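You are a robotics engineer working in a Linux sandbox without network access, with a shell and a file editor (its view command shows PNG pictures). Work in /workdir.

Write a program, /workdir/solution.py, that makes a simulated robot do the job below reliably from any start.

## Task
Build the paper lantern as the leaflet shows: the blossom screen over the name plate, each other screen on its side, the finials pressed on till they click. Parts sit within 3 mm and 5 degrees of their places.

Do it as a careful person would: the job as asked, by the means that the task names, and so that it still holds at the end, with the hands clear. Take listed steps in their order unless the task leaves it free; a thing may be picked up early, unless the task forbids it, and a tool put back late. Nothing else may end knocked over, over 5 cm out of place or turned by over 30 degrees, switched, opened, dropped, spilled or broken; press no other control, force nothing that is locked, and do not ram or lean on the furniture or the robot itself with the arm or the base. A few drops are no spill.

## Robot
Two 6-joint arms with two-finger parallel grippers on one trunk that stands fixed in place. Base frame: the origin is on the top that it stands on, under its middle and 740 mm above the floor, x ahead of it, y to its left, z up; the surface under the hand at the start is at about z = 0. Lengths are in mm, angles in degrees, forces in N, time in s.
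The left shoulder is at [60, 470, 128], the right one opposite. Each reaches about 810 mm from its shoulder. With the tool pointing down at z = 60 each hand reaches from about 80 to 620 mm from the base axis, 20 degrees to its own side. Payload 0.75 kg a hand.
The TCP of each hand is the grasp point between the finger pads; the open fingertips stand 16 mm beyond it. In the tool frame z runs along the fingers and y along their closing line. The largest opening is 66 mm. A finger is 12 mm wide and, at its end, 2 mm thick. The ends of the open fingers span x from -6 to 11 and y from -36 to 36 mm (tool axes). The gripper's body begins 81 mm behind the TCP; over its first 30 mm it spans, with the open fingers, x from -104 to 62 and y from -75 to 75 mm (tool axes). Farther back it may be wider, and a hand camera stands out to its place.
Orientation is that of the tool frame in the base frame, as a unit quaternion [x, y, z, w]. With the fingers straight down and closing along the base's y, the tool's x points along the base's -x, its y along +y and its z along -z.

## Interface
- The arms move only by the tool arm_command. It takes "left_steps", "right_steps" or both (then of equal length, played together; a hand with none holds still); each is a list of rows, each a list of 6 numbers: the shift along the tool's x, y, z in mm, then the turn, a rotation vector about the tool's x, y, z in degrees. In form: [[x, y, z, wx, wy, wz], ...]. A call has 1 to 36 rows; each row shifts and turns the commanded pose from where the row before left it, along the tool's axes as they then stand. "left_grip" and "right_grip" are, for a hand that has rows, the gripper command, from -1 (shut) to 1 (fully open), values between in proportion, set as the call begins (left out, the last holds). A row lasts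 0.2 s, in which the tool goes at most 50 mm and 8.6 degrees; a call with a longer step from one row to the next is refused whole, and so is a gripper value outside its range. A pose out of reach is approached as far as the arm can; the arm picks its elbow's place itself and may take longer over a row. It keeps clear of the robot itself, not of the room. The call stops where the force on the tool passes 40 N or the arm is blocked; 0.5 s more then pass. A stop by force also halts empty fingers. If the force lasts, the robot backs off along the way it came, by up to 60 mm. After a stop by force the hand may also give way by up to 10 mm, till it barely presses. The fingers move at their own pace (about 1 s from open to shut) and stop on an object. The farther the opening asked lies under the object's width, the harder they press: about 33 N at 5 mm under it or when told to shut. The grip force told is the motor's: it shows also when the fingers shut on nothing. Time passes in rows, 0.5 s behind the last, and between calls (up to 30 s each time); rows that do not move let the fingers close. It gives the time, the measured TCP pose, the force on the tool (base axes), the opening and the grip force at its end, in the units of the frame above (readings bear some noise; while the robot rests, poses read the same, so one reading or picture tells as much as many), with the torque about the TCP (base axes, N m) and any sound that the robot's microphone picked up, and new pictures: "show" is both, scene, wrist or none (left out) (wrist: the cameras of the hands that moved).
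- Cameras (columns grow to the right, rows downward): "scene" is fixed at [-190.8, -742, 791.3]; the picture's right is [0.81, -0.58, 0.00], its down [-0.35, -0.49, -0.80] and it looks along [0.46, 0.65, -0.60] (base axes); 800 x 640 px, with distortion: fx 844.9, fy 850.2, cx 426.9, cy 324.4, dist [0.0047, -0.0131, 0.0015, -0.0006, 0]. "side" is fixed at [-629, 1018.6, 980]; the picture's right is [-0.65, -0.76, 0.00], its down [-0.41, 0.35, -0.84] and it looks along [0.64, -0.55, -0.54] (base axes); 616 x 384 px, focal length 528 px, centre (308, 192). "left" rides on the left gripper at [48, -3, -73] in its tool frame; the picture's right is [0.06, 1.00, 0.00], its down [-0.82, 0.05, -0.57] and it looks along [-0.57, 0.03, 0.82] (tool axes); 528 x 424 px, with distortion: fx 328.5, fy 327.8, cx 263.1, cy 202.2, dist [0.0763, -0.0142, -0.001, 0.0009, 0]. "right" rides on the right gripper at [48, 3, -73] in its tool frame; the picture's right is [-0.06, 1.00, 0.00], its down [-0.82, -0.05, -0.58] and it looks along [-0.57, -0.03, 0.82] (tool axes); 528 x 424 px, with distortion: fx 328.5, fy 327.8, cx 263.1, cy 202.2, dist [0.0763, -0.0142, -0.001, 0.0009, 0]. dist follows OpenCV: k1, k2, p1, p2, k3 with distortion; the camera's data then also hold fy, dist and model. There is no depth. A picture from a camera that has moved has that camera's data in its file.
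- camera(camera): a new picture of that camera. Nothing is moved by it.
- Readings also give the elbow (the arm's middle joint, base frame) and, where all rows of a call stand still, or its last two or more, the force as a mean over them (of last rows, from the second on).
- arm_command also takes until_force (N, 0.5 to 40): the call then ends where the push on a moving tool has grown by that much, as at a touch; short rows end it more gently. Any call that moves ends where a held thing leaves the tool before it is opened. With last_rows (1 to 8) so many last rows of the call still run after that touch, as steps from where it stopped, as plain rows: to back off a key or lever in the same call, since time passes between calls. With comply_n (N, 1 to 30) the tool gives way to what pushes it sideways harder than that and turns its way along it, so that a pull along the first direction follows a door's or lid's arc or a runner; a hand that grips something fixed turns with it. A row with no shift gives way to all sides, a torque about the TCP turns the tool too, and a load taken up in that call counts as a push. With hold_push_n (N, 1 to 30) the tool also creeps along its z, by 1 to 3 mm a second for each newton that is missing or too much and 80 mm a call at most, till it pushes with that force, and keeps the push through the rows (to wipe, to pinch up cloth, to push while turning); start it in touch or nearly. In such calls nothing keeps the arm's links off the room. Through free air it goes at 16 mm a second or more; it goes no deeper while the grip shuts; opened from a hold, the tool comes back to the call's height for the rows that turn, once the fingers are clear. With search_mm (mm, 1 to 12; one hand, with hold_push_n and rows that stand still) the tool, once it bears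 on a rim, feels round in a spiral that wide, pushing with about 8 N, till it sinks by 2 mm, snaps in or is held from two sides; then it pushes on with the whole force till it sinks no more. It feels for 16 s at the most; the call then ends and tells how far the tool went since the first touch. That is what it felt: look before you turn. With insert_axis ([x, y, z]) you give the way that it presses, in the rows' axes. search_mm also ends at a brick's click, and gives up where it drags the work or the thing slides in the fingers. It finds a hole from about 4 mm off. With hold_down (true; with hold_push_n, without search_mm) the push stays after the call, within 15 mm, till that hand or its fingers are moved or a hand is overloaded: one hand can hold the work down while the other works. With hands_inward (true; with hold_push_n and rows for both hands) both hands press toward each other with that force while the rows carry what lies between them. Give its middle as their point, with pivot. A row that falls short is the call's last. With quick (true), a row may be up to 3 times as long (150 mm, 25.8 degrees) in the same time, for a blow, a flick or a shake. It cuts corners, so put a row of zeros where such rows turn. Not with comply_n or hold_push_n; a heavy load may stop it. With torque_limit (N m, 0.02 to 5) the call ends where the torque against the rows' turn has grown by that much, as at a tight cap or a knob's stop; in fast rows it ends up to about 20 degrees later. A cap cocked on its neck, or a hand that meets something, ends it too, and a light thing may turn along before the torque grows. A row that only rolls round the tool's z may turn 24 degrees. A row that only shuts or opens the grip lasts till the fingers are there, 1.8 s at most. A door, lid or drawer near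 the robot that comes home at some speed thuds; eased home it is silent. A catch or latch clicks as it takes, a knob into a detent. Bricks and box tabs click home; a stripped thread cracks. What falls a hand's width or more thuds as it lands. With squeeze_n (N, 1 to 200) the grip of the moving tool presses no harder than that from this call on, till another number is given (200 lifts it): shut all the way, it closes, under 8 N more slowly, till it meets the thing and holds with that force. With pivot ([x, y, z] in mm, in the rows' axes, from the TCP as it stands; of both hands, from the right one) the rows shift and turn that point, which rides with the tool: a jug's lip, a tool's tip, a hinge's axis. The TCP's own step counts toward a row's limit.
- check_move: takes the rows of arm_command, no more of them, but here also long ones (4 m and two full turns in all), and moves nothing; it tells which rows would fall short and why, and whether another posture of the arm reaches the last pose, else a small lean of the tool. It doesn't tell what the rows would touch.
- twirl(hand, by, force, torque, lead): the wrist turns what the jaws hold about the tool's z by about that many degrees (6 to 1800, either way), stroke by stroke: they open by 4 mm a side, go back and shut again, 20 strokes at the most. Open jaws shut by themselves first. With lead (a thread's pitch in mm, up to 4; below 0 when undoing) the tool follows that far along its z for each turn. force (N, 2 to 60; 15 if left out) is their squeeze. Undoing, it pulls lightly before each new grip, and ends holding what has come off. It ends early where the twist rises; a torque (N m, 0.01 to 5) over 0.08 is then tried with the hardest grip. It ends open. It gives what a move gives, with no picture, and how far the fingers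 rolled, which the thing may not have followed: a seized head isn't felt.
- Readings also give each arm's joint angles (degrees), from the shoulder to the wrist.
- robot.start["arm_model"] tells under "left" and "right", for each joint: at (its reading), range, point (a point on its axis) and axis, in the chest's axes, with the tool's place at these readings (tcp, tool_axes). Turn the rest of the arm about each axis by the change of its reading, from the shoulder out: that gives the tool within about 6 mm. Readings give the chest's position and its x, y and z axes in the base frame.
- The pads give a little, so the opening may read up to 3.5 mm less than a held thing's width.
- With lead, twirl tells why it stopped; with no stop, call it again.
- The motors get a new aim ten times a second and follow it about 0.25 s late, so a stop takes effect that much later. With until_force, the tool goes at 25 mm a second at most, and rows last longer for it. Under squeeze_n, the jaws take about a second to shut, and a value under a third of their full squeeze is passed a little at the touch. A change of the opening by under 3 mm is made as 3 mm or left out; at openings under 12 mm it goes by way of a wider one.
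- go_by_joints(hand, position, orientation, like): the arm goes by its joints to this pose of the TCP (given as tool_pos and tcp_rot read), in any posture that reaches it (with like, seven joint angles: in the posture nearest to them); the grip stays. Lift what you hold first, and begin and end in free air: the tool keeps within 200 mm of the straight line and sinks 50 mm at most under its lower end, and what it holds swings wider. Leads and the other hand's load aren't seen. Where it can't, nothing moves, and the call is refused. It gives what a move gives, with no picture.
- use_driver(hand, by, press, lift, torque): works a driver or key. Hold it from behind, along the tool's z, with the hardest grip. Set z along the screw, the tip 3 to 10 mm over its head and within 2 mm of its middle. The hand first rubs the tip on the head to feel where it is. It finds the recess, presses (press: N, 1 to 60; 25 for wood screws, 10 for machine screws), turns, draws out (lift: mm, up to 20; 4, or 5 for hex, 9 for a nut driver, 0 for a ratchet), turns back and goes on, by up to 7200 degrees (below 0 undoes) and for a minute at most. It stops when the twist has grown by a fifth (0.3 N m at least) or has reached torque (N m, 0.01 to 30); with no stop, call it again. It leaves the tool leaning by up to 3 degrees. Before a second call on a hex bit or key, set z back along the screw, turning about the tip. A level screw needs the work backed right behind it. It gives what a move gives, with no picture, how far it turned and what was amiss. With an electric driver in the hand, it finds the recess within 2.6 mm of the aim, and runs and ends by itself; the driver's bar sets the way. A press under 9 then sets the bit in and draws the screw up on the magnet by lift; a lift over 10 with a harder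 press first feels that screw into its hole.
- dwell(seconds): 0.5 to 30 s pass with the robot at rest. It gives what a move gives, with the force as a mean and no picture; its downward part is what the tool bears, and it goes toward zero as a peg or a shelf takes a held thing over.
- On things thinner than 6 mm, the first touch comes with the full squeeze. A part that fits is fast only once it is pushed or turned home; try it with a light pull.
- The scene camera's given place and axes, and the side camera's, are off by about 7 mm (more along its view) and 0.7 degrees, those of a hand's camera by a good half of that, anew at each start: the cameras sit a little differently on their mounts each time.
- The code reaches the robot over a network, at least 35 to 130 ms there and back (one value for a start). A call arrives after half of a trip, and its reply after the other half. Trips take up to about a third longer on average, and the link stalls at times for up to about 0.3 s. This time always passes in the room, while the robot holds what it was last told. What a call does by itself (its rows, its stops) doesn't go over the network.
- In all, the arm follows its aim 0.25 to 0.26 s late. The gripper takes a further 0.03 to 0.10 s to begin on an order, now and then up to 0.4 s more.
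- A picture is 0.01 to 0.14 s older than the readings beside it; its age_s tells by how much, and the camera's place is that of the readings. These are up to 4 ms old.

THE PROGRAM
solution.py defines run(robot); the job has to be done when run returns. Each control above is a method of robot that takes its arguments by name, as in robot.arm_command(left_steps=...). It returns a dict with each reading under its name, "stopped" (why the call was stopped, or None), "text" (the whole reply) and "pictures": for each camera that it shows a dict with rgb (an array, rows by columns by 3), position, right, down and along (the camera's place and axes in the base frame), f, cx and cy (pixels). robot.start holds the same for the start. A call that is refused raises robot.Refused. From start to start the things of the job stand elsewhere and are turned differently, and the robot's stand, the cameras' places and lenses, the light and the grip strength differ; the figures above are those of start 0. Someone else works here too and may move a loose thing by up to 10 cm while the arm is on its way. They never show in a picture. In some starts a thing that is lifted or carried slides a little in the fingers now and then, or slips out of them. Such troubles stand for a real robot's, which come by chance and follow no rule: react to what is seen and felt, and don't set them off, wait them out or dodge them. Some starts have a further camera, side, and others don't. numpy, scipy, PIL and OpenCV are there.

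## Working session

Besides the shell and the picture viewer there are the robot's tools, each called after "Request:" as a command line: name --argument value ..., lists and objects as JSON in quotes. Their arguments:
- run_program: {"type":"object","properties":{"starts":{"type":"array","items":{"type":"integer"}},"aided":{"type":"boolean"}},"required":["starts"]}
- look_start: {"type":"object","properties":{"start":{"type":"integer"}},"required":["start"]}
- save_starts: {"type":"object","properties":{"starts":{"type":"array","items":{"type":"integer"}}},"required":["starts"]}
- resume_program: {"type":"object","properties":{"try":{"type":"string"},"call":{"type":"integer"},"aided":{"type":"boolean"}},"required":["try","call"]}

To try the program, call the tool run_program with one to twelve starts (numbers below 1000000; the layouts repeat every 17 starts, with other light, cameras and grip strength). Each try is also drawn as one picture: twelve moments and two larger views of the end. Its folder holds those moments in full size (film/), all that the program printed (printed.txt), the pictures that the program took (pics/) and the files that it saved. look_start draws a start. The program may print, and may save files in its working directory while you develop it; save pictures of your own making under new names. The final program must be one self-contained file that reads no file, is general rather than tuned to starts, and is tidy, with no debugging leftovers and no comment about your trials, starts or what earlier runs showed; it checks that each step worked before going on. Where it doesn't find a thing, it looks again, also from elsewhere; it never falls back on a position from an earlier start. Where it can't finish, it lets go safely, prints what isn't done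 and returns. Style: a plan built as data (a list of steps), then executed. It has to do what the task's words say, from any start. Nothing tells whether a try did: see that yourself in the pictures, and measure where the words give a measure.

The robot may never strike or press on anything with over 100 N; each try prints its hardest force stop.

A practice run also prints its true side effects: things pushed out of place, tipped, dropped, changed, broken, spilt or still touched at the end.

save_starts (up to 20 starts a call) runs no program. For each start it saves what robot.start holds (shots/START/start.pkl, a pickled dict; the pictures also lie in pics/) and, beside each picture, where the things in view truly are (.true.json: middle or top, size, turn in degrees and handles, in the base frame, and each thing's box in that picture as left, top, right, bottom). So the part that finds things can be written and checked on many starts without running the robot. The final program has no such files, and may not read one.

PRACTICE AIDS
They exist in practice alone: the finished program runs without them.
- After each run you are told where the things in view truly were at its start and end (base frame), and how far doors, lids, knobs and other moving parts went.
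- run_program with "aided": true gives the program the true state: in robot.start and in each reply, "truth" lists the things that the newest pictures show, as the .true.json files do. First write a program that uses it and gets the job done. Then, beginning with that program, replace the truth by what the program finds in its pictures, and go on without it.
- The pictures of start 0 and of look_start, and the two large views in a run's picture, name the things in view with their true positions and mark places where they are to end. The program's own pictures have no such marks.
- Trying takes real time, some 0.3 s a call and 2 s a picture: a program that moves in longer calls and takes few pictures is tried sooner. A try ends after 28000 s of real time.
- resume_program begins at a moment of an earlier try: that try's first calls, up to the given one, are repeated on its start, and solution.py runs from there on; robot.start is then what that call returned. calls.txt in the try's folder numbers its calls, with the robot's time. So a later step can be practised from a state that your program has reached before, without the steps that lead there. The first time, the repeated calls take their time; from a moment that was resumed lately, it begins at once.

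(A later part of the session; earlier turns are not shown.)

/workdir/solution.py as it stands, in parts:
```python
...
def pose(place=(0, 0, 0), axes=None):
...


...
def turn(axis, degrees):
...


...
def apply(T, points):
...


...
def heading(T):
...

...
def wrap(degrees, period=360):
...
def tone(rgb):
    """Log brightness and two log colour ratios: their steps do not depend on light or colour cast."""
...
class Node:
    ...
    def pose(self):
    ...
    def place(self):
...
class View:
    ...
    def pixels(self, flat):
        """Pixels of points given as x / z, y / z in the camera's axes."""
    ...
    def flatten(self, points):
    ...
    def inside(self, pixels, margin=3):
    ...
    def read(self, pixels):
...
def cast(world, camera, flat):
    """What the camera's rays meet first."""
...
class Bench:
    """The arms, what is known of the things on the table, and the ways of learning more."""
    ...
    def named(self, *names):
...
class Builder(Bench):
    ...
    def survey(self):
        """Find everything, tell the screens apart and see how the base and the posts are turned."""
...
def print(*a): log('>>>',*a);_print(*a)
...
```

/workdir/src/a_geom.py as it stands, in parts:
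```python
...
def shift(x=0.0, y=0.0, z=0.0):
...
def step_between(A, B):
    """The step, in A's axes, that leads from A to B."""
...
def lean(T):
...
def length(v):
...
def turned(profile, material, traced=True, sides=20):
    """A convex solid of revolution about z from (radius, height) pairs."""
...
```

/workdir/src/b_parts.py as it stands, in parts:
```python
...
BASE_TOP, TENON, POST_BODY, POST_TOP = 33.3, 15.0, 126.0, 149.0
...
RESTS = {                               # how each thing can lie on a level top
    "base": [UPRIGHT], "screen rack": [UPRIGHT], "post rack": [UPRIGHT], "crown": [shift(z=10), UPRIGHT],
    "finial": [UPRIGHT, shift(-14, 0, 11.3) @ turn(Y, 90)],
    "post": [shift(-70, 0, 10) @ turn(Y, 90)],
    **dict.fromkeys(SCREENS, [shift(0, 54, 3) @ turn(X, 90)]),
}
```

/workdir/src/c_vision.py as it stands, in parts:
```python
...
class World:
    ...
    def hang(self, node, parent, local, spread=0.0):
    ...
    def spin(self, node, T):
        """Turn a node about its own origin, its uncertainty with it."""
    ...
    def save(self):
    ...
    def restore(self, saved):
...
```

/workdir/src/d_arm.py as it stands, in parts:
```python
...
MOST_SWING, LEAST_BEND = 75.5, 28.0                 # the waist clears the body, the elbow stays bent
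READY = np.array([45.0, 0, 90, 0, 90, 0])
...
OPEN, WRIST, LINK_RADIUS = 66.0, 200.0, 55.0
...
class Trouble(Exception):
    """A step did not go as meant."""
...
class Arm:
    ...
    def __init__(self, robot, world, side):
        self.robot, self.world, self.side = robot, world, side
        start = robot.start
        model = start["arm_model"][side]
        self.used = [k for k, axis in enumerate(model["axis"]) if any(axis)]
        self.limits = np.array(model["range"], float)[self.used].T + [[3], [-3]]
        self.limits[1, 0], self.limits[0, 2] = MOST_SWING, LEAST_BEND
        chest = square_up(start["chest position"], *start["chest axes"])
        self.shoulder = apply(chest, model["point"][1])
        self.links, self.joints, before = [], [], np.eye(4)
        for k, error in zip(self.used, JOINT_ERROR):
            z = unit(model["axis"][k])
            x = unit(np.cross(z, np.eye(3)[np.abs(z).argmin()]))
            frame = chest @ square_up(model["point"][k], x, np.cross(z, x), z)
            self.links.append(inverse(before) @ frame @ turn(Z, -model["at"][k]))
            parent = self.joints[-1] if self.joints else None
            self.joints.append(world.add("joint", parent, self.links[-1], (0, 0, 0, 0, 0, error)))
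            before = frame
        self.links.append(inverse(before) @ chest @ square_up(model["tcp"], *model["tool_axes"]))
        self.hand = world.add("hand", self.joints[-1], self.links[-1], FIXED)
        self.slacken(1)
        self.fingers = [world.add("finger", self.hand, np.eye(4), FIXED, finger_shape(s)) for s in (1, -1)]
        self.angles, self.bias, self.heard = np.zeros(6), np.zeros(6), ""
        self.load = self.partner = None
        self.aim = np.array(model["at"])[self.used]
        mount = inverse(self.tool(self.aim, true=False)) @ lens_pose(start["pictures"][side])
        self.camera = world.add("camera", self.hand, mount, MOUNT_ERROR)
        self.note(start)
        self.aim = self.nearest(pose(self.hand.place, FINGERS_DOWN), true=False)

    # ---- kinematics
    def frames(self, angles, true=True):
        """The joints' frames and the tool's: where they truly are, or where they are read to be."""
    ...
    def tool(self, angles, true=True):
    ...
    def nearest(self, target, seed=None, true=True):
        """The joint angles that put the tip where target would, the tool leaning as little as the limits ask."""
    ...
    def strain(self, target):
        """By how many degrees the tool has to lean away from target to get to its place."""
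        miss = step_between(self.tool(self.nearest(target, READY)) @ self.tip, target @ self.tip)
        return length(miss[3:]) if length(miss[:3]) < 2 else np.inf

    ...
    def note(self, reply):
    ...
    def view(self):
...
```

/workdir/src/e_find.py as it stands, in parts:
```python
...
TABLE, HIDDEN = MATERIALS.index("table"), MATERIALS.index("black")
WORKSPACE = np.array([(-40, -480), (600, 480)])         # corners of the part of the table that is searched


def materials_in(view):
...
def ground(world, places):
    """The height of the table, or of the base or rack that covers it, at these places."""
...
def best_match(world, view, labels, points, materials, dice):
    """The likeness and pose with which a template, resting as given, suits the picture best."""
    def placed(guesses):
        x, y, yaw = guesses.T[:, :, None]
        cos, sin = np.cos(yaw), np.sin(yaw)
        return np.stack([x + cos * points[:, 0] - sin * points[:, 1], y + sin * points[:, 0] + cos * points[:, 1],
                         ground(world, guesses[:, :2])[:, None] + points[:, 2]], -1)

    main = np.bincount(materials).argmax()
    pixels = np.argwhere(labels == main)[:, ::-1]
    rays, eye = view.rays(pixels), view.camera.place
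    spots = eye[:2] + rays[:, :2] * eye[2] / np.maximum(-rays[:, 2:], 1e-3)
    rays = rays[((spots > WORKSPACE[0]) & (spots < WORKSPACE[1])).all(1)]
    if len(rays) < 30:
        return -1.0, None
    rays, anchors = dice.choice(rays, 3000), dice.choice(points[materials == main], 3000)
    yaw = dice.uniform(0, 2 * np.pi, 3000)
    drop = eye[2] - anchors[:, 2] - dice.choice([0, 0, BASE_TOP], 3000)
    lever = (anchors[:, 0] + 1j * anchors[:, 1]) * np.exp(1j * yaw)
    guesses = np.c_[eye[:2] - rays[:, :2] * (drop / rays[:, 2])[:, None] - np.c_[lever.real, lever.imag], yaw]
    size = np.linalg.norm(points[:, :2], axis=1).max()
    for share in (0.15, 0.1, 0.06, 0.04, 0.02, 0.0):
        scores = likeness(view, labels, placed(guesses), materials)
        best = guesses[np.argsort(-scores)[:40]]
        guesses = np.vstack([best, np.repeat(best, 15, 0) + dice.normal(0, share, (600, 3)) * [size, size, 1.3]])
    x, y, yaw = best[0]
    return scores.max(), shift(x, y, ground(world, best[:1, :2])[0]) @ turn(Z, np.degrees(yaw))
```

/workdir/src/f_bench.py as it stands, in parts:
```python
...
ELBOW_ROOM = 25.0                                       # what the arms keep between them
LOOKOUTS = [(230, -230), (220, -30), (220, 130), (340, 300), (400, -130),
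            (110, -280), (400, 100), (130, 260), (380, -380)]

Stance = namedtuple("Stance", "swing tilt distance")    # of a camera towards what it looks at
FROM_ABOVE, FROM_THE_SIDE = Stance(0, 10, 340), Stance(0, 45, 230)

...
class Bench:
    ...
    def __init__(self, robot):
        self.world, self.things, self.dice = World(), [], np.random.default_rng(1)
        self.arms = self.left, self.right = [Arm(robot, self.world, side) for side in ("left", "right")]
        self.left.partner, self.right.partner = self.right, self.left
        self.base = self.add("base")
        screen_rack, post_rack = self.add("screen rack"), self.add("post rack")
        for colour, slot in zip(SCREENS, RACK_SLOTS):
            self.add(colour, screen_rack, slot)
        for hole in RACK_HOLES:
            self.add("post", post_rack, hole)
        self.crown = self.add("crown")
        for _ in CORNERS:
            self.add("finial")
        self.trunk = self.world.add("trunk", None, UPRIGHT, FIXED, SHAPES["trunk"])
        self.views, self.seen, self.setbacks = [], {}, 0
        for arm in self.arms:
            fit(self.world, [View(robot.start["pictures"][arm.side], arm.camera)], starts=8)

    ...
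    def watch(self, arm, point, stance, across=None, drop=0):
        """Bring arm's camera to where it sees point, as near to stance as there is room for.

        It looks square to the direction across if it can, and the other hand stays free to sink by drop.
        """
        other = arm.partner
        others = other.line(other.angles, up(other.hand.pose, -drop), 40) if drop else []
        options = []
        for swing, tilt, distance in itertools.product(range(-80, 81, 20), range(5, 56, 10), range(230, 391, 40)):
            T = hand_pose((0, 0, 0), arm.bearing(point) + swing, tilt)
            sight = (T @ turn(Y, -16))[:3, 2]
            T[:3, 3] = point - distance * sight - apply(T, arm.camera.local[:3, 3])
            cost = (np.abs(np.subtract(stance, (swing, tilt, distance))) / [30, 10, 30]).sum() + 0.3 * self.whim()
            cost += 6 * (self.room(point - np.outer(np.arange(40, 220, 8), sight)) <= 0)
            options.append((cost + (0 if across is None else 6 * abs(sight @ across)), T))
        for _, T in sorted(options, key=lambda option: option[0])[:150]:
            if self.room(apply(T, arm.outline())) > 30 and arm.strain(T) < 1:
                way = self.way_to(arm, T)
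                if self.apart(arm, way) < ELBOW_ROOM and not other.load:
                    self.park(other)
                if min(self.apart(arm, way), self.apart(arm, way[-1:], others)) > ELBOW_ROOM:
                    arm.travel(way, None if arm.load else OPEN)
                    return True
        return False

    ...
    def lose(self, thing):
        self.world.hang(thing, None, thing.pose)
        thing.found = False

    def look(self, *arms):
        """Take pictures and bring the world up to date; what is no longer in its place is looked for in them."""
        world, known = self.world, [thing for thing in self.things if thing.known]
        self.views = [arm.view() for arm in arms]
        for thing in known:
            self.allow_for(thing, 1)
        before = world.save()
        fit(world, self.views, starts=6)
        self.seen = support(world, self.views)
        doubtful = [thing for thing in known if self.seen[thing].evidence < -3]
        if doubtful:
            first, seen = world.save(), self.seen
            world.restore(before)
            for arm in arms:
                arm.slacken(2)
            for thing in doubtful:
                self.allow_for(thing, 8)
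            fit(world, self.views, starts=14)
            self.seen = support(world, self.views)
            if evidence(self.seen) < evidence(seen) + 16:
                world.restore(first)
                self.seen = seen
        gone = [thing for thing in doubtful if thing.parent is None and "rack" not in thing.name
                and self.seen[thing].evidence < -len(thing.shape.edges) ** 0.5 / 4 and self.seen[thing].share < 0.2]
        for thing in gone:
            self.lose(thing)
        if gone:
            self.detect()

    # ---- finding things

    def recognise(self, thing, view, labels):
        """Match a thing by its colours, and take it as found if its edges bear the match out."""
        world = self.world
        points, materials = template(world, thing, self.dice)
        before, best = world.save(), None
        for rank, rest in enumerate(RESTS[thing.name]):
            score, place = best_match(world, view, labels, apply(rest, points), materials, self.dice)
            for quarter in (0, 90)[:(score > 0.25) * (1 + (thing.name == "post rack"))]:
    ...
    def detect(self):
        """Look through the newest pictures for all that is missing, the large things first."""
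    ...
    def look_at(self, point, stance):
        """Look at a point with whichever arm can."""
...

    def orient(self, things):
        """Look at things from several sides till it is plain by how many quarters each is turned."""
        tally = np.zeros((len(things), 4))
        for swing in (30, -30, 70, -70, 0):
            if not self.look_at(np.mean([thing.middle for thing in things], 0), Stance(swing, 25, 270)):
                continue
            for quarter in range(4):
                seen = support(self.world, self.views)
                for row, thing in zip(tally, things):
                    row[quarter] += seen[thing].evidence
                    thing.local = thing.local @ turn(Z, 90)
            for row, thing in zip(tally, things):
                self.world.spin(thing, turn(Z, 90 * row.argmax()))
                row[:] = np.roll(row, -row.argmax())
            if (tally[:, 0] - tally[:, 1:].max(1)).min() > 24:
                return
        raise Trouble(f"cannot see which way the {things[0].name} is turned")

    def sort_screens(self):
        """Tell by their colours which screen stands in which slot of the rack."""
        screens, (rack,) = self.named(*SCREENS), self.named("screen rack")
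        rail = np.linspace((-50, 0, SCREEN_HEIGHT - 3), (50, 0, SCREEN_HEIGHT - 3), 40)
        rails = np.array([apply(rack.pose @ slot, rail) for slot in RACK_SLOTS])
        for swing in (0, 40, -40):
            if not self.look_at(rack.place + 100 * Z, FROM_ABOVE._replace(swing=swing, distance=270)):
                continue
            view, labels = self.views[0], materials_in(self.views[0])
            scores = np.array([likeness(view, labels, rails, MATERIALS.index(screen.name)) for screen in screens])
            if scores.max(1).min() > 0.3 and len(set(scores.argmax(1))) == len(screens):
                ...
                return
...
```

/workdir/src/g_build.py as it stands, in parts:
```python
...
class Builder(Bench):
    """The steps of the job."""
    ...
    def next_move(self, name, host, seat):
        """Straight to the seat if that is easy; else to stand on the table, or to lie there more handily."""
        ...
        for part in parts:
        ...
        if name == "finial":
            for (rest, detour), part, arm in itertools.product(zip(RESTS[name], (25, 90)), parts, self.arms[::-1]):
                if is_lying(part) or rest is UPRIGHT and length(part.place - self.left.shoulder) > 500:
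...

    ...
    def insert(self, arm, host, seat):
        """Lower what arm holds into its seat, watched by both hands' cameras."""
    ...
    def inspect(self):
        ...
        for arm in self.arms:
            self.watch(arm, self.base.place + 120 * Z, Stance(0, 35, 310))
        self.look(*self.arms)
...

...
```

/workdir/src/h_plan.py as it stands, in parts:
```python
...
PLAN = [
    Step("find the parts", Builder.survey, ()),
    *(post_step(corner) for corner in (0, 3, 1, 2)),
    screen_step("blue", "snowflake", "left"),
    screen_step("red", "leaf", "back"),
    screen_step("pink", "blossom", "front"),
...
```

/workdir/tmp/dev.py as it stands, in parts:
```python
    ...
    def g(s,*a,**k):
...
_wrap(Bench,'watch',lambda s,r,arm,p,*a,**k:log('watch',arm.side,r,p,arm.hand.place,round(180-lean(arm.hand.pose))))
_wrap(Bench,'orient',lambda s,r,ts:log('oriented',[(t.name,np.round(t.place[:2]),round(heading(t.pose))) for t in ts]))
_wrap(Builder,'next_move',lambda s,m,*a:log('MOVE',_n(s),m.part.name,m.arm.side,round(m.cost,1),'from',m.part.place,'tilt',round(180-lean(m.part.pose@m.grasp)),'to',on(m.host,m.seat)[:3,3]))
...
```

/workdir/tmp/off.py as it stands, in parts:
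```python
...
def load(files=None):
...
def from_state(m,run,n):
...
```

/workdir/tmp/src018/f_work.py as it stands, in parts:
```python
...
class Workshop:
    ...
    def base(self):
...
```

```bash
cd /workdir && head -40 runs/019_start0/log.txt | cut -c1-200; for s in 0 3 12; do grep -E "found|orient|LOSE|=====" runs/019_start$s/log.txt | cut -c1-130 | awk '!s[$0]++' | tail -14; done; python3 tmp/mo.py 019_start0 0.6 2 o010 o012 o014 o016
```

```text
===== 0 0 find the parts 1
watch right True [ 230. -230.    0.] [ 195.9 -285.9  254.3] 5
look 2 r 
found base [184.37 102.96  53.96] 169 0 base:62/0.77
found screen rack [221.77 -86.71  12.5 ] 0 0 base:47/1.00 screen r:132/0.96 blue:7/1.00 red:43/0.28 pink:105/0.79 green:105/0.54
found crown [362.76 347.07  16.  ] -157 0 base:47/0.98 screen r:133/0.95 blue:7/1.00 red:43/0.30 pink:105/0.79 green:105/0.53 crown:141/0.86
found finial [  76.56 -104.45   16.  ] 149 0 base:47/0.98 screen r:134/0.96 blue:7/1.00 red:41/0.27 pink:105/0.79 green:105/0.54 crown:141/0.86 finial:25/0.84
found finial [ 180.92 -198.04   16.  ] 114 0 base:47/0.98 screen r:134/0.96 blue:7/1.00 red:41/0.27 pink:105/0.78 green:105/0.54 crown:141/0.86 finial:25/0.84 finial:26/0.88
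watch right True [220. -30.   0.] [199.64 -97.4  256.81] 5
look 4 r base:194/0.91 screen r:47/0.91 blue:84/0.46 red:32/0.00 pink:133/0.86 green:155/0.37 crown:180/0.94
found post rack [198.44 321.51  10.75] -179 0 base:194/0.91 screen r:48/0.92 post rac:68/0.90 blue:84/0.48 red:32/0.00 pink:133/0.87 green:155/0.37 post:13/0.92 post:33/0.73 post:21/0.71 post:59/0.88 
watch right True [214.2  -88.68 100.  ] [ 202.73 -122.27  277.14] 5
look 6 r base:181/0.91 screen r:49/0.92 post rac:50/0.90 blue:82/0.48 red:37/0.00 pink:134/0.72 green:130/0.38 post:14/0.86 post:41/0.59 post:18/0.72 post:53/0.91 crown:171/0.89
watch left True [164.51 106.38  53.96] [138.7 203.8 214. ] 25
look 8 l base:222/0.74 screen r:86/0.97 blue:48/0.77 red:80/0.85 pink:64/0.94 green:33/0.82 finial:9/1.00
oriented [('base', array([170., 104.]), -102)]
watch left True [205.69 319.47  80.53] [142.12 349.99 251.56] 15
look 10 l base:150/0.88 post rac:37/1.00 post:88/0.70 post:123/0.63 post:117/0.54 post:125/0.71 crown:174/0.89
watch left True [207.22 318.83  80.55] [204.17 421.19 241.94] 25
look 12 l base:127/0.93 screen r:52/0.83 post rac:32/0.97 blue:39/0.90 red:24/0.79 pink:17/0.94 green:16/0.56 post:122/0.74 post:77/0.69 post:63/0.89 post:40/0.72 crown:177/0.94 finial:8/1.00
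watch left True [208.08 316.2   80.53] [169.46 308.86 262.42] 5
look 14 l base:74/0.99 post rac:67/0.99 post:72/0.51 post:70/0.74 post:100/0.88 post:69/0.71 crown:227/0.92
watch left True [208.13 316.17  80.53] [240.24 412.69 242.56] 25
look 16 l base:127/0.94 screen r:58/0.86 post rac:32/0.97 blue:21/0.76 red:21/0.86 pink:41/0.95 green:22/0.45 post:79/0.90 post:43/0.77 post:150/0.94 post:75/0.67 crown:138/0.86 finial:8/1.00
watch left True [208.03 315.86  80.53] [171.41 409.8  243.25] 25
look 18 l base:164/0.87 screen r:39/0.90 post rac:20/1.00 blue:19/0.79 red:21/0.86 pink:28/0.75 post:148/0.74 post:77/0.74 post:95/0.78 post:82/0.66 crown:285/0.92
>>> find the parts: cannot see which way the post is turned
watch right True [218.55 -94.43 100.  ] [ 194.62 -157.86  268.47] 14
look 22 r base:167/0.93 screen r:48/0.96 post rac:39/0.87 blue:35/1.00 red:156/0.95 pink:137/0.90 green:15/1.00 post:10/0.70 post:28/0.86 post:49/0.94 post:65/0.91 crown:143/0.92
watch left True [171.45 100.78  53.96] [143.23 199.23 211.55] 25
look 24 l base:230/0.88 screen r:94/0.96 blue:46/0.76 red:83/0.83 pink:65/0.97 green:33/0.73 finial:10/0.90
oriented [('base', array([171., 101.]), -102)]
watch left True [207.92 315.68  80.52] [144.32 347.77 251.56] 15
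look 26 l base:147/0.90 post rac:40/0.95 post:82/0.79 post:89/0.81 post:85/0.62 post:95/0.88 crown:173/0.87
watch left True [207.93 315.68  80.53] [205.43 417.27 241.48] 25
look 28 l base:128/0.94 screen r:52/0.87 post rac:27/0.96 blue:55/0.93 red:23/0.78 pink:18/0.89 green:17/0.59 post:131/0.69 post:77/0.73 post:65/0.92 post:38/0.74 crown:159/0.97 finial:8/1.00
watch left True [207.98 315.54  80.52] [164.95 291.87 219.51] 15
look 30 l post rac:41/0.95 post:99/0.84 post:70/0.79 post:161/0.81 post:112/0.86 crown:182/0.96
watch left True [208.04 315.47  80.51] [238.54 411.39 239.19] 25
look 32 l base:123/0.93 screen r:58/0.86 post rac:33/0.94 blue:21/0.76 red:21/0.86 pink:41/0.88 green:22/0.59 post:83/0.88 post:43/0.74 post:153/0.97 post:72/0.65 crown:143/0.86 finial:8/1.00
===== 0 0 find the parts 1
found base [184.37 102.96  53.96] 169 0 base:62/0.77
found screen rack [221.77 -86.71  12.5 ] 0 0 base:47/1.00 screen r:132/0.96 blue:7/1.00 red:43/0.28 pink:105/0.79 green:105/0.54
found crown [362.76 347.07  16.  ] -157 0 base:47/0.98 screen r:133/0.95 blue:7/1.00 red:43/0.30 pink:105/0.79 green:105/0.53 crow
found finial [  76.56 -104.45   16.  ] 149 0 base:47/0.98 screen r:134/0.96 blue:7/1.00 red:41/0.27 pink:105/0.79 green:105/0.54 c
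found finial [ 180.92 -198.04   16.  ] 114 0 base:47/0.98 screen r:134/0.96 blue:7/1.00 red:41/0.27 pink:105/0.78 green:105/0.54 c
found post rack [198.44 321.51  10.75] -179 0 base:194/0.91 screen r:48/0.92 post rac:68/0.90 blue:84/0.48 red:32/0.00 pink:133/0.
oriented [('base', array([170., 104.]), -102)]
oriented [('base', array([171., 101.]), -102)]
oriented [('base', array([171., 100.]), -102)]
oriented [('base', array([172., 100.]), -102)]
oriented [('post', array([238., 343.]), 0), ('post', array([239., 288.]), -90), ('post', array([178., 343.]), -90), ('post', array
===== 66 -1 draw the hands clear 49
===== 0 0 find the parts 1
found screen rack [ 234.84 -143.79   12.5 ] -4 0 screen r:149/0.93 blue:24/0.79 red:58/0.26 pink:114/0.76 green:118/0.46
found base [248.86  74.6   53.96] 9 0 base:207/0.87 screen r:44/0.98 blue:29/0.48 red:17/0.06 pink:76/0.87 green:103/0.34
found post rack [213.07 266.64  10.75] 0 0 base:207/0.86 screen r:45/0.98 post rac:66/0.91 blue:29/0.48 red:16/0.06 pink:75/0.88 g
found crown [378.66 287.    16.  ] -91 0 base:207/0.87 screen r:45/0.96 post rac:66/0.91 blue:29/0.48 red:16/0.06 pink:75/0.85 gre
oriented [('base', array([248.,  74.]), -81)]
oriented [('base', array([251.,  71.]), -82)]
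oriented [('post', array([185., 237.]), -90), ('post', array([185., 292.]), -90), ('post', array([245., 237.]), 180), ('post', arr
===== 48 -1 draw the hands clear 44
===== 0 0 find the parts 1
found screen rack [ 218.48 -145.71   12.5 ] 178 0 screen r:155/0.93 blue:122/0.49 red:120/0.77 pink:45/0.20 green:40/0.33
found crown [400.44 276.5   16.  ] -97 0 screen r:154/0.96 blue:123/0.50 red:119/0.77 pink:44/0.23 green:38/0.32 crown:134/0.86
found base [199.33  70.96  53.96] -82 0 base:264/0.98 screen r:44/0.95 blue:100/0.33 red:69/0.77 pink:21/0.33 green:14/0.29 crown:
found post rack [225.8  262.98  10.75] 179 0 base:262/0.98 screen r:44/0.95 post rac:64/0.94 blue:99/0.34 red:69/0.77 pink:21/0.33
found finial [ 404.06 -154.01   16.  ] 111 0 base:262/0.97 screen r:44/0.95 post rac:64/0.94 blue:99/0.34 red:69/0.77 pink:21/0.33
oriented [('base', array([201.,  71.]), -81)]
oriented [('base', array([196.,  74.]), -81)]
found finial [ 217.75 -266.46   16.  ] -174 0 base:140/0.81 screen r:65/0.85 post rac:12/1.00 blue:25/0.76 red:31/0.81 pink:31/0.7
oriented [('base', array([196.,  75.]), -81)]
oriented [('post', array([249., 295.]), -1), ('post', array([248., 240.]), -91), ('post', array([188., 295.]), -91), ('post', arra
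===== 66 -1 draw the hands clear 49
```

View /workdir/tmp/a.png

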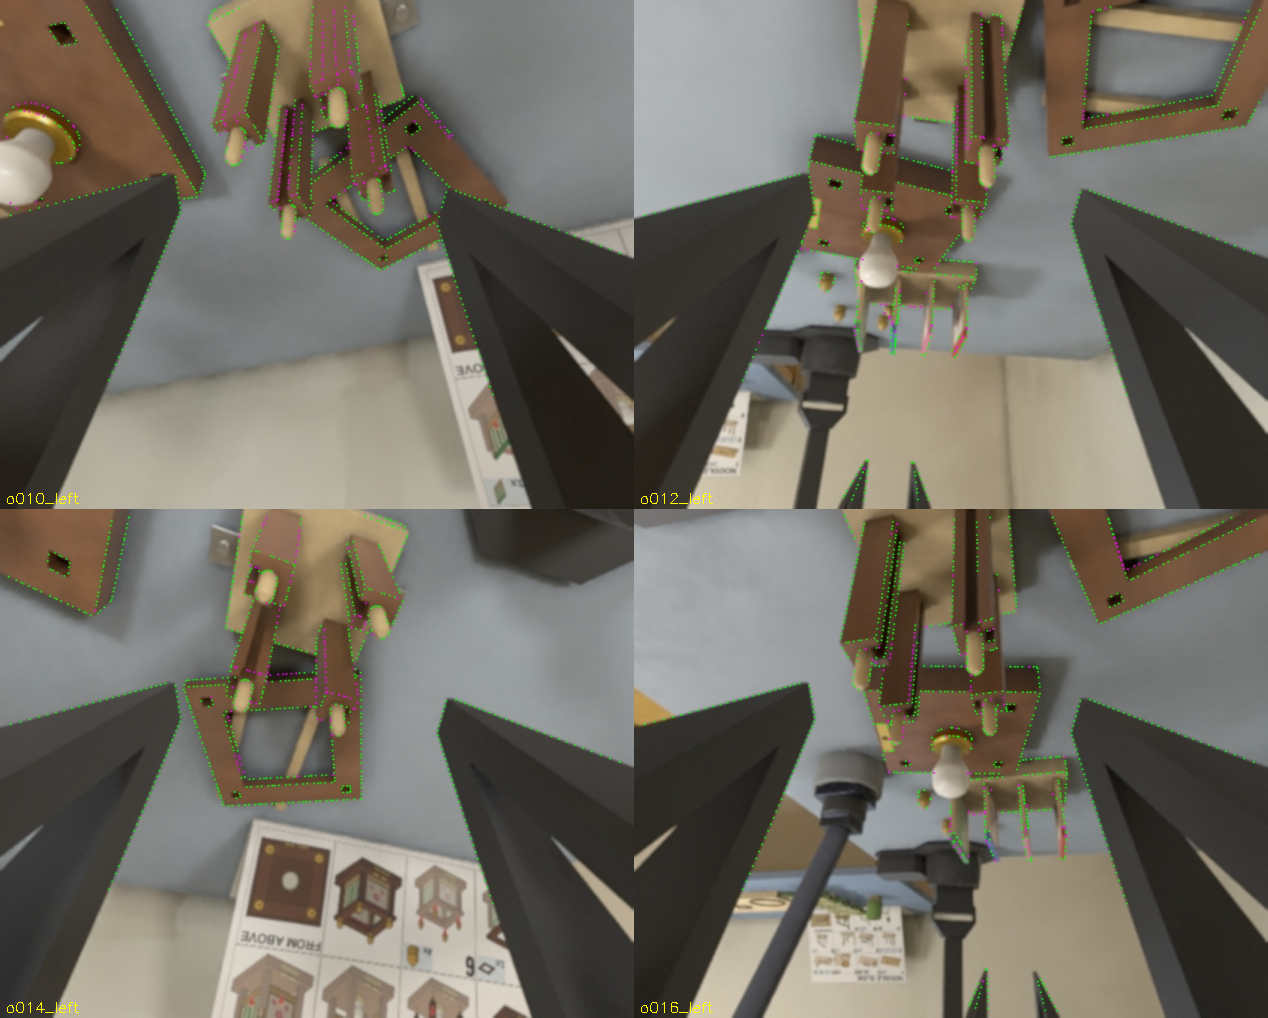

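```bash
cd /workdir && cp solution.py tmp/sol019.py && cat > tmp/t13.py <<'E'
from off import *
m=load(['/workdir/tmp/sol019.py']);m.log=lambda *a:None;m._draw=lambda s:None
import os;os.makedirs('/workdir/runs/off',exist_ok=True)
run=sys.argv[1]
r,s,i=from_state(m,run,0);r.stop=20;os.chdir('/workdir/runs/off')
T=[t for t in r.start['truth'] if 'post' in t['name']]
_l=m.Bench.look
def lk(s,*a):
    _l(s,*a);v=s.views[0]
    for p in s.named('post'):
        if not p.known: continue
        t=min(T,key=lambda t:np.linalg.norm(t['centre'][:2]-p.place[:2]))
        o=''
        for k in range(4):
            P=p.pose@m.turn(m.Z,90*k);g=round(m.wrap(m.heading(P)-t['yaw'])/90)%4 in(0,1)
            pts=np.array([m.apply(P,np.linspace((10,u,28),(10,u,122),30)) for u in(-6.7,0,6.7)])
            fl,d=v.flatten(pts.reshape(-1,3));px=v.pixels(fl)
            ok=(v.inside(px)&(m.cast(s.world,v.camera,fl).depth>d-1.5)).reshape(3,-1).all(0)
            px=px.reshape(3,-1,2);w=np.linalg.norm(px[0]-px[2],axis=1).mean()
            if ok.sum()>5:
                b=m.tone(np.maximum(v.read(px),0))[...,0][:,ok]
                o+=' %s n%d w%.0f %.2f %.2f |'%('G' if g else '-',ok.sum(),w,np.median(b[0]-b[1]),np.median(b[2]-b[1]))
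        print(r.i,o)
m.Bench.look=lk
try: s.survey()
except (Done,m.Trouble): pass
E
cd tmp; export OMP_NUM_THREADS=1; python3 t13.py 019_start0 > o1.txt & python3 t13.py 019_start12 > o2.txt; wait; paste o1.txt o2.txt | column -t -s$'\t' | cut -c1-150
```

```text
bash: column: command not found
```

```bash
cd /workdir/tmp; cat o1.txt o2.txt
```

```text
6  - n30 w5 0.14 -0.18 |
6  G n30 w5 -0.06 -0.01 | G n30 w9 1.44 1.43 |
6 
6  G n30 w10 1.49 1.40 |
8 
8 
8 
8 
10  - n20 w18 -0.06 0.04 | G n30 w14 0.11 0.10 |
10  G n30 w15 0.72 0.93 | - n30 w14 0.03 -0.02 |
10  - n23 w21 -0.02 0.01 | - n24 w21 -0.00 0.02 |
10  - n30 w18 -0.02 0.00 | - n30 w19 -0.02 0.02 |
12  G n30 w19 0.97 0.96 | - n30 w16 -0.07 -0.09 |
12  G n30 w11 -0.02 0.16 |
12  G n30 w17 0.07 -0.06 | - n30 w20 0.02 0.02 |
12  G n30 w11 0.08 -0.10 |
14  - n30 w16 -0.13 0.04 | - n30 w15 0.00 -0.03 |
14  G n30 w18 0.39 0.60 |
14  G n30 w21 0.82 0.75 | - n30 w19 -0.04 0.03 |
14  - n27 w21 -0.02 0.00 |
16  G n28 w18 0.03 -0.03 | G n27 w21 0.98 0.97 |
16  - n30 w12 0.05 -0.10 |
16  G n30 w17 1.32 1.24 | - n30 w18 0.03 -0.00 |
16  G n30 w12 0.94 0.80 | - n10 w15 0.04 0.02 |
18  G n30 w17 0.82 0.84 | - n30 w17 -0.04 0.03 |
18  - n30 w15 0.03 -0.04 | G n30 w12 0.85 1.04 |
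18  - n21 w22 0.01 0.02 | - n22 w19 -0.04 -0.05 |
18  - n11 w18 0.24 0.05 | - n30 w13 -0.12 -0.03 |
6  - n30 w5 0.18 -0.21 |
6  G n30 w5 -0.05 -0.05 | G n30 w9 1.46 1.41 |
6 
6  G n30 w10 1.46 1.33 |
8 
8 
8 
8 
10  - n22 w18 -0.09 0.04 | G n30 w15 0.18 0.30 |
10  G n30 w15 0.87 0.99 | - n30 w14 0.02 -0.03 |
10  - n13 w22 -0.02 0.00 | - n14 w22 -0.01 0.01 |
10  - n30 w18 -0.02 0.00 | - n30 w20 -0.01 0.03 |
12  G n30 w20 0.86 0.84 | - n30 w17 -0.11 -0.11 |
12  G n30 w12 -0.09 0.04 |
12  G n30 w17 0.50 0.45 | - n30 w20 0.02 0.02 |
12  G n30 w12 0.20 0.00 |
14  - n13 w17 -0.01 0.03 |
14  G n18 w16 0.74 0.80 | - n30 w13 0.03 -0.03 |
14  - n28 w21 -0.01 0.00 |
14  - n30 w20 -0.03 -0.00 | - n30 w20 -0.02 0.00 |
16  G n26 w19 0.48 0.45 | G n25 w21 0.95 0.93 |
16  - n30 w13 -0.00 -0.11 | - n6 w17 -0.00 0.03 |
16  G n30 w18 1.27 1.22 | - n30 w18 -0.01 0.01 |
16  G n30 w12 1.26 1.18 | - n30 w15 -0.02 0.02 |
18  G n30 w18 1.09 1.08 | - n30 w17 -0.07 0.04 |
18  - n30 w15 0.24 -0.02 | G n30 w12 0.78 0.90 |
18  - n20 w22 0.01 0.01 | - n21 w19 -0.13 -0.13 |
18  - n30 w13 -0.09 -0.03 |
```

```bash
cd /workdir/tmp; sed -e 's/np.linspace((10,u,28),(10,u,122),30)/np.linspace((6.5,u,126),(8.5,u,126),6)/' -e 's/ok.sum()>5/ok.sum()>2/' -e "s/o+=' %s n%d w%.0f %.2f %.2f |'%('G' if g else '-',ok.sum(),w,np.median(b\[0\]-b\[1\]),np.median(b\[2\]-b\[1\]))/o+=' %s %.2f'%('G' if g else '-',np.median(np.minimum(b[0],b[2])-b[1]))/" -e "s/print(r.i,o)/print(o,end=' |' if p is not s.named('post')[-1] else '\\\\n')/" t13.py > t14.py; export OMP_NUM_THREADS=1; python3 t14.py 019_start0 > o1.txt & python3 t14.py 019_start3 > o2.txt; wait; cat o1.txt o2.txt
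```

```text
 - -0.05 | G 0.36 G 0.55 - 0.03 | - -0.04 G 0.43 | - -0.05 G 0.23 G 0.82
 | | |
 - 0.07 - -0.07 G 0.61 | G 0.48 - -0.04 | - 0.05 G 0.39 - -0.04 | - 0.03 - -0.02
 G 1.09 G 0.58 - 0.03 | - 0.15 - -0.03 G 0.79 | G 1.53 - -0.04 - 0.00 | G 1.28 - -0.04 - -0.00
 G 0.33 - 0.06 - 0.04 | G 0.40 - -0.08 G 0.47 | G 0.86 - 0.02 | G 0.21 - -0.04 - 0.03
 G 1.49 G 0.65 - 0.04 | - 0.17 - 0.04 G 1.09 | G 1.70 - -0.07 | G 1.37 - -0.15 - -0.02
 G 0.73 - 0.04 | - 0.03 G 0.96 | G 0.96 - -0.01 - 0.03 | G 1.25 - -0.09 - 0.00
 G 0.53 - -0.06 G 0.43 | G 0.34 - -0.06 | - -0.03 G 0.40 G 0.44 | - -0.05
 | | |
 - -0.03 - 0.06 | - -0.02 - 0.02 | - -0.03 G 0.50 | G 0.58 - 0.03 - -0.11
 G 1.52 - -0.03 - -0.00 | G 1.49 - 0.00 - 0.01 | - 0.06 - 0.02 G 0.83 | G 1.19 G 0.69 - 0.05
 G -0.06 - -0.04 - 0.04 | - -0.01 G 0.85 | G 0.34 - -0.12 G 0.43 | G 0.41 - 0.03 - -0.08
 G 1.45 - -0.17 | G 1.59 - -0.15 | - 0.23 - -0.05 G 1.39 | G 1.35 G 0.84 - -0.01
 G 1.42 - 0.01 - 0.04 | G 1.23 - -0.04 - 0.02 | G 0.76 - 0.16 - 0.01 | G 0.80 - 0.08
```

```bash
cd /workdir && cat > tmp/ed.py <<'E'
def sub(f,a,b,n=1):
    f='/workdir/'+f;s=open(f).read();assert s.count(a)>=1,(f,a);open(f,'w').write(s.replace(a,b,n))
def cut(f,a,b,new):
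    f='/workdir/'+f;s=open(f).read();i=s.index(a);j=s.index(b,i) if b else len(s);open(f,'w').write(s[:i]+new+s[j:])
E
python3 - <<'E'
import sys;sys.path.insert(0,'tmp')
from ed import *
open('src/b_parts.py','a').write('''
# What shows how a thing is turned: lines whose tone differs, in a given way, from that on either side of them.
Mark = namedtuple("Mark", "start end aside tone")
MARKS = {
    "base": [Mark((-10, -79, BASE_TOP), (10, -79, BASE_TOP), 46 * X, (0.45, -0.2, -0.85))],
    "post": [Mark(start, end, 6.7 * aside, -X) for out, aside in ((X, Y), (Y, X)) for start, end in (
        (6.5 * out + POST_BODY * Z, 8.5 * out + POST_BODY * Z), (10 * out + 50 * Z, 10 * out + 120 * Z))],
}
''')
open('src/e_find.py','a').write('''

def quarter_votes(world, view, thing):
    """How much the picture speaks for thing's marks being where they would be after 0 to 3 quarter turns."""
    marks = MARKS[thing.name]
    lines = [[np.linspace(mark.start, mark.end, 8) + side * mark.aside for side in (-1, 0, 1)] for mark in marks]
    points = np.array([apply(thing.pose @ turn(Z, 90 * quarter), lines) for quarter in range(4)])
    flat, depth = view.flatten(points.reshape(-1, 3))
    pixels = view.pixels(flat)
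    clear = view.inside(pixels) & (depth > 10) & (cast(world, view.camera, flat).depth > depth - 1.5)
    pixels, clear = pixels.reshape(4, len(marks), 3, 8, 2), clear.reshape(4, len(marks), 3, 8).all(2)
    clear &= np.linalg.norm(pixels[:, :, 0] - pixels[:, :, 2], axis=-1) > 8
    votes = np.zeros(4)
    for quarter, k in np.argwhere(clear.sum(2) > 3):
        left, middle, right = tone(np.maximum(view.read(pixels[quarter, k]), 0))[:, clear[quarter, k]] @ marks[k].tone
        votes[quarter] += np.clip(np.median(middle - np.maximum(left, right)), 0, 0.6) - 0.15
    return votes
''')
sub('src/e_find.py','''    rays = rays[((spots > WORKSPACE[0]) & (spots < WORKSPACE[1])).all(1)]
''','''    near = np.hypot(np.linalg.norm(spots - eye[:2], axis=1), eye[2]) < SIGHT
    rays = rays[near & ((spots > WORKSPACE[0]) & (spots < WORKSPACE[1])).all(1)]
''')
sub('src/e_find.py','''that is searched
''','''that is searched
SIGHT = 480.0                                           # things farther off are too small to be told for sure
''')
sub('src/e_find.py','''    x, y, yaw = best[0]
    return scores.max(), shift(x, y, ground(world, best[:1, :2])[0]) @ turn(Z, np.degrees(yaw))''','''    place = np.r_[best[0, :2], ground(world, best[:1, :2])]
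    return scores.max() * (length(place - eye) < SIGHT), pose(place) @ turn(Z, np.degrees(best[0, 2]))''')
f='src/f_bench.py'
cut(f,'    def orient(','    def sort_screens','''    def orient(self, things):
        """Look at things from several sides till it is plain how each is turned."""
        for swing in (30, -30, 70, -70, 0):
            self.look_at(np.mean([thing.middle for thing in things], 0), Stance(swing, 0, 270))
            if all(self.votes[thing][0] - self.votes[thing][1:].max() > 0.8 for thing in things):
                return
        raise Trouble(f"cannot see which way the {things[0].name} is turned")

''')
sub(f,'''        if gone:
            self.detect()
''','''        if gone:
            self.detect()
        self.read_marks()

    def read_marks(self):
        """Turn the base and the posts by the quarters that their marks have shown so far."""
        for thing, votes in self.votes.items():
            if thing.known and self.seen[thing].expected > 20 and self.seen[thing].share > 0.45:
                votes += sum(quarter_votes(self.world, view, thing) for view in self.views)
                self.world.spin(thing, turn(Z, 90 * votes.argmax()))
                votes[:] = np.roll(votes, -votes.argmax())
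''')
sub(f,'''        thing.found = False
''','''        thing.found = False
        if thing in self.votes:
            self.votes[thing] = np.zeros(4)
''')
sub(f,'''        self.views, self.seen, self.setbacks = [], {}, 0
''','''        self.views, self.seen, self.setbacks = [], {}, 0
        self.votes = {thing: np.zeros(4) for thing in self.named(*MARKS)}
''')
sub(f,'range(5, 56, 10)','range(-20, 51, 10)')
sub(f,'turn(Y, -16)','turn(Y, -22)')
sub(f,'Stance(0, 10, 340), Stance(0, 45, 230)','Stance(0, -10, 310), Stance(0, 40, 230)')
cut(f,'LOOKOUTS =','Stance =','''LOOKOUTS = [(180, -290), (220, -70), (220, 130), (320, 320), (400, -130),
            (100, -200), (400, 100), (130, 260), (340, -400)]

''')
sub('src/g_build.py','Stance(0, 35, 310)','Stance(0, 30, 310)')
sub('tmp/dev.py',"round(heading(t.pose))) for t in ts]","round(heading(t.pose)),s.votes[t]) for t in ts]")
E
cat > tmp/seed.py <<'E'
from off import *
import json
def bench(m,k):
    class Rb: start=pickle.load(open(f'/workdir/shots/{k}/start.pkl','rb'))
    th={}
    for f in glob.glob(f'/workdir/shots/{k}/pics/*.true.json'):
        for t in json.load(open(f))['things']: th[(t['name'],tuple(t['centre']))]=t
    T=list(th.values());g=lambda k:[t for t in T if k in t['name']]
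    fit,m.fit=m.fit,lambda *a,**k:None
    s=m.Builder(Rb);m.fit=fit
    P=lambda t,z=0:m.shift(*t['centre'][:2],z)@m.turn(m.Z,t['yaw'])
    def put(t,T): t.local=T;t.found=True
    put(s.base,P(g('base')[0]));put(s.crown,P(g('crown')[0],10))
    put(s.named('post rack')[0],m.shift(*np.mean([t['centre'][:2] for t in g('post')],0)))
    put(s.named('screen rack')[0],m.shift(*np.mean([t['centre'][:2] for t in g('screen')],0)))
    for c,k in zip(('green','blue','pink','red'),m.RACK_SLOTS): s.named(c)[0].local=k
    for p in s.named('post'): p.local=p.local@m.turn(m.Z,min(g('post'),key=lambda t:np.linalg.norm(t['centre'][:2]-p.place[:2]))['yaw'])
    for f,t in zip(s.named('finial'),g('finial')): put(f,P(t))
    return s
def dry(m,s,steps,verbose=False):
    out=[]
    for st in steps:
        if st.action.__name__!='mount': continue
        name,h,seat=st.arguments;h=s.named(h)[0]
        for _ in range(4):
            t=time.time()
            try: mv=s.next_move(name,h,seat)
            except m.Trouble: out.append((name,np.inf));break
            out.append((name,mv.cost));s.world.hang(mv.part,mv.host,mv.seat)
            if verbose: print(name,mv.arm.side,round(mv.cost,1),round(180-m.lean(mv.grasp)),round(time.time()-t,1))
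            if mv.host: s.mounted[mv.part]=(h,mv.seat);break
    return out
E
cd tmp && python3 -c "
from seed import *
import cProfile,pstats
m=load();s=bench(m,2)
cProfile.run('dry(m,s,m.PLAN,True)','/tmp/p');pstats.Stats('/tmp/p').sort_stats('cumtime').print_stats(14)" | cut -c1-150
```

```text
post left 2.1 0 0.7
post left 5.8 0 1.0
post left 2.3 0 0.1
post left 2.9 0 0.2
blue left 7.3 10 0.2
red left 6.1 10 0.1
pink left 5.8 10 0.1
green left 36.5 10 0.4
crown left 1.0 0 0.2
finial left 14.4 30 11.5
finial left 21.2 30 8.5
finial right 25.3 0 8.9
finial left 3.7 10 5.6
finial right 25.4 0 6.0
finial left 3.9 10 1.3
Sat Dec 26 18:34:52 2026    /tmp/p

         43068333 function calls (43016266 primitive calls) in 44.734 seconds

   Ordered by: cumulative time
   List reduced from 188 to 14 due to restriction <14>

   ncalls  tottime  percall  cumtime  percall filename:lineno(function)
        1    0.000    0.000   44.734   44.734 {built-in method builtins.exec}
        1    0.000    0.000   44.734   44.734 <string>:1(<module>)
        1    0.001    0.001   44.734   44.734 /workdir/tmp/seed.py:20(dry)
       15    0.005    0.000   44.730    2.982 /workdir/tmp/_sol.py:1313(next_move)
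       54    0.031    0.001   43.869    0.812 /workdir/tmp/_sol.py:1284(best_move)
     2057    0.028    0.000   43.691    0.021 /workdir/tmp/_sol.py:1274(awkwardness)
     4943    2.007    0.000   41.206    0.008 /workdir/tmp/_sol.py:661(nearest)
     4114    0.045    0.000   39.330    0.010 /workdir/tmp/_sol.py:681(strain)
    59025    1.679    0.000    6.652    0.000 /workdir/tmp/_sol.py:51(step_between)
    59025    1.387    0.000    6.529    0.000 /workdir/tmp/_sol.py:645(frames)
5457/3506    0.004    0.000    5.390    0.002 {built-in method builtins.min}
```

```bash
cd /workdir && python3 - <<'E'
import sys;sys.path.insert(0,'tmp')
from ed import *
f='src/d_arm.py'
sub(f,'''        miss = step_between(self.tool(self.nearest(target, READY))''','''        if length(apply(target, -WRIST * Z) - self.shoulder) > self.reach + 50:
            return np.inf
        miss = step_between(self.tool(self.nearest(target, READY))''')
sub(f,'''        self.note(start)
''','''        self.note(start)
        self.reach = length(self.frames([0, 0, LEAST_BEND, 0, 0, 0])[4][:3, 3] - self.shoulder)
''')
sub('src/g_build.py','zip(RESTS[name], (25, 90))','zip(RESTS[name], (12, 80))')
E
cat > tmp/t15.py <<'E'
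from seed import *
m=load();k=int(sys.argv[1]);s=bench(m,k);print(s.left.reach)
for t in s.named('post rack'): t.found=False
for st,p in zip(m.PLAN[1:5],s.named('post')): s.world.hang(p,s.base,st.arguments[2])
for yaw in (-105,-90,-75):
    print('yaw',yaw)
    for y in (50,75,100,125,150):
        o='%4d '%y
        for x in (170,195,220,245,270):
            sv=s.world.save();s.base.local=m.shift(x,y)@m.turn(m.Z,yaw);s.mounted={}
            o+=' |'+' '.join('%3.0f'%min(c,999) for n,c in dry(m,s,m.PLAN[5:9]));s.world.restore(sv)
        print(o)
E
cd tmp; export OMP_NUM_THREADS=1; python3 t15.py 2 > o1.txt & python3 t15.py 11 > o2.txt; wait; cat o1.txt o2.txt
```

```text
599.3890423242832
yaw -105
  50  | 29   7  19 167 |  9   7  11 190 |  6   7  16 143 |  6   8   6  64 |  6  17   5  46
  75  | 26   7  22  94 |  6   7  11 120 |  6   7  10 107 |  6  12   5  37 |  6  10   5  31
 100  | 13   7  11  52 |  6   7   5  59 |  6   7   5  77 |  6   7   5  33 |  6   7   5  29
 125  | 10   7   8  43 |  6   7   5  46 |  6   7   5  51 |  6   7   5  31 |  6   7   6  29
 150  |  7   7   8  40 |  6   7   5  42 |  6   7   5  42 |  6   7   6  30 |  6   7   6  29
yaw -90
  50  | 11   6 108 145 | 13   6  43 180 |  8   6   9 153 |  7   7   5 107 | 10   7   5  89
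  75  | 10   6 115  74 | 11   6  48 103 |  7   6   6  86 |  7   7   5  49 |  7   7   5  45
 100  |  9   6  59  46 | 10   6  13  53 |  7   7   5  53 |  7   7   5  33 |  7   7   5  30
 125  |  9   6  25  40 |  9   6  10  42 |  7   7   5  36 |  7   7   5  30 |  6   7   5  30
 150  |  9   6  18  36 |  7   7   7  39 |  7   7   5  34 |  7   7   5  30 |  6   7   5  28
yaw -75
  50  |  8   6 999  95 |  8   6 138 143 |  9   9  54 147 | 10   6   6 152 |  7   6   4 150
  75  |  8   6 999  51 |  8   6 116  81 |  8   6  33  74 | 18   6   4  76 |  7   6   4  89
 100  |  8   6 999  38 |  8   6  95  45 |  8   6  11  44 |  7   6   4  42 |  7   6   4  39
 125  |  8   6 157  35 |  8   6  73  37 |  7   6   7  35 |  7   6   4  33 |  7   6   4  30
 150  |  8   6 135  32 |  8   6  51  34 |  7   6   4  32 |  7   6   4  30 |  7   6   4  29
599.405368027052
yaw -105
  50  | 24  12  19 212 | 19  12  12 999 | 12  12  11 999 |  9  14   9 137 |  9  13   9  53
  75  | 22  12  11 140 | 16  12   9 170 | 10  12   9 195 |  9  12   9 112 |  9  12   9  41
 100  | 21  12  11  80 | 13  12   9 105 |  9  12   9 134 |  9  12   9  90 |  9  12   9  39
 125  | 20  12   9  57 | 13  12   9  62 |  9  12   9  86 |  9  12   9  68 |  9  12   9  37
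 150  | 18  12   9  53 | 10  12   9  55 |  9  12   9  59 |  9  12   9  46 |  9  12  10  36
yaw -90
  50  | 18  11 103 169 | 20  11  35 199 | 18  11   9 213 | 12  11   8 133 | 10  11   9  96
  75  | 17  11  67  99 | 19  11  15 133 | 15  11   8 168 | 10  11   9  94 | 10  12   9  48
 100  | 16  11  45  58 | 18  11  12  68 | 14  11   8 100 | 10  12   9  65 | 10  12   9  38
 125  | 16  11  24  50 | 17  11  10  54 | 13  12   9  61 | 10  12   9  43 | 10  12   9  37
 150  | 16  11  18  47 | 17  12   8  50 | 10  12   9  53 | 10  12   9  41 |  9  12   9  36
yaw -75
  50  | 11  10 999 105 | 12  11 142 142 | 15  11  61 181 | 16  11  10 159 | 11  12   8 158
  75  | 11  10 999  50 | 12  11 120  62 | 14  11  37 116 | 14  11   8  84 | 11  11   8  78
 100  | 11  11 999  45 | 12  11  99  50 | 14  11  15  62 | 14  11   8  50 | 10  11   8  46
 125  | 11  11 161  42 | 12  11  77  46 | 14  11  11  50 | 12  11   8  41 | 10  11   8  38
 150  | 11  11 139  40 | 12  11  56  43 | 14  11   8  46 | 11  11   8  38 | 10  11   8  36
```

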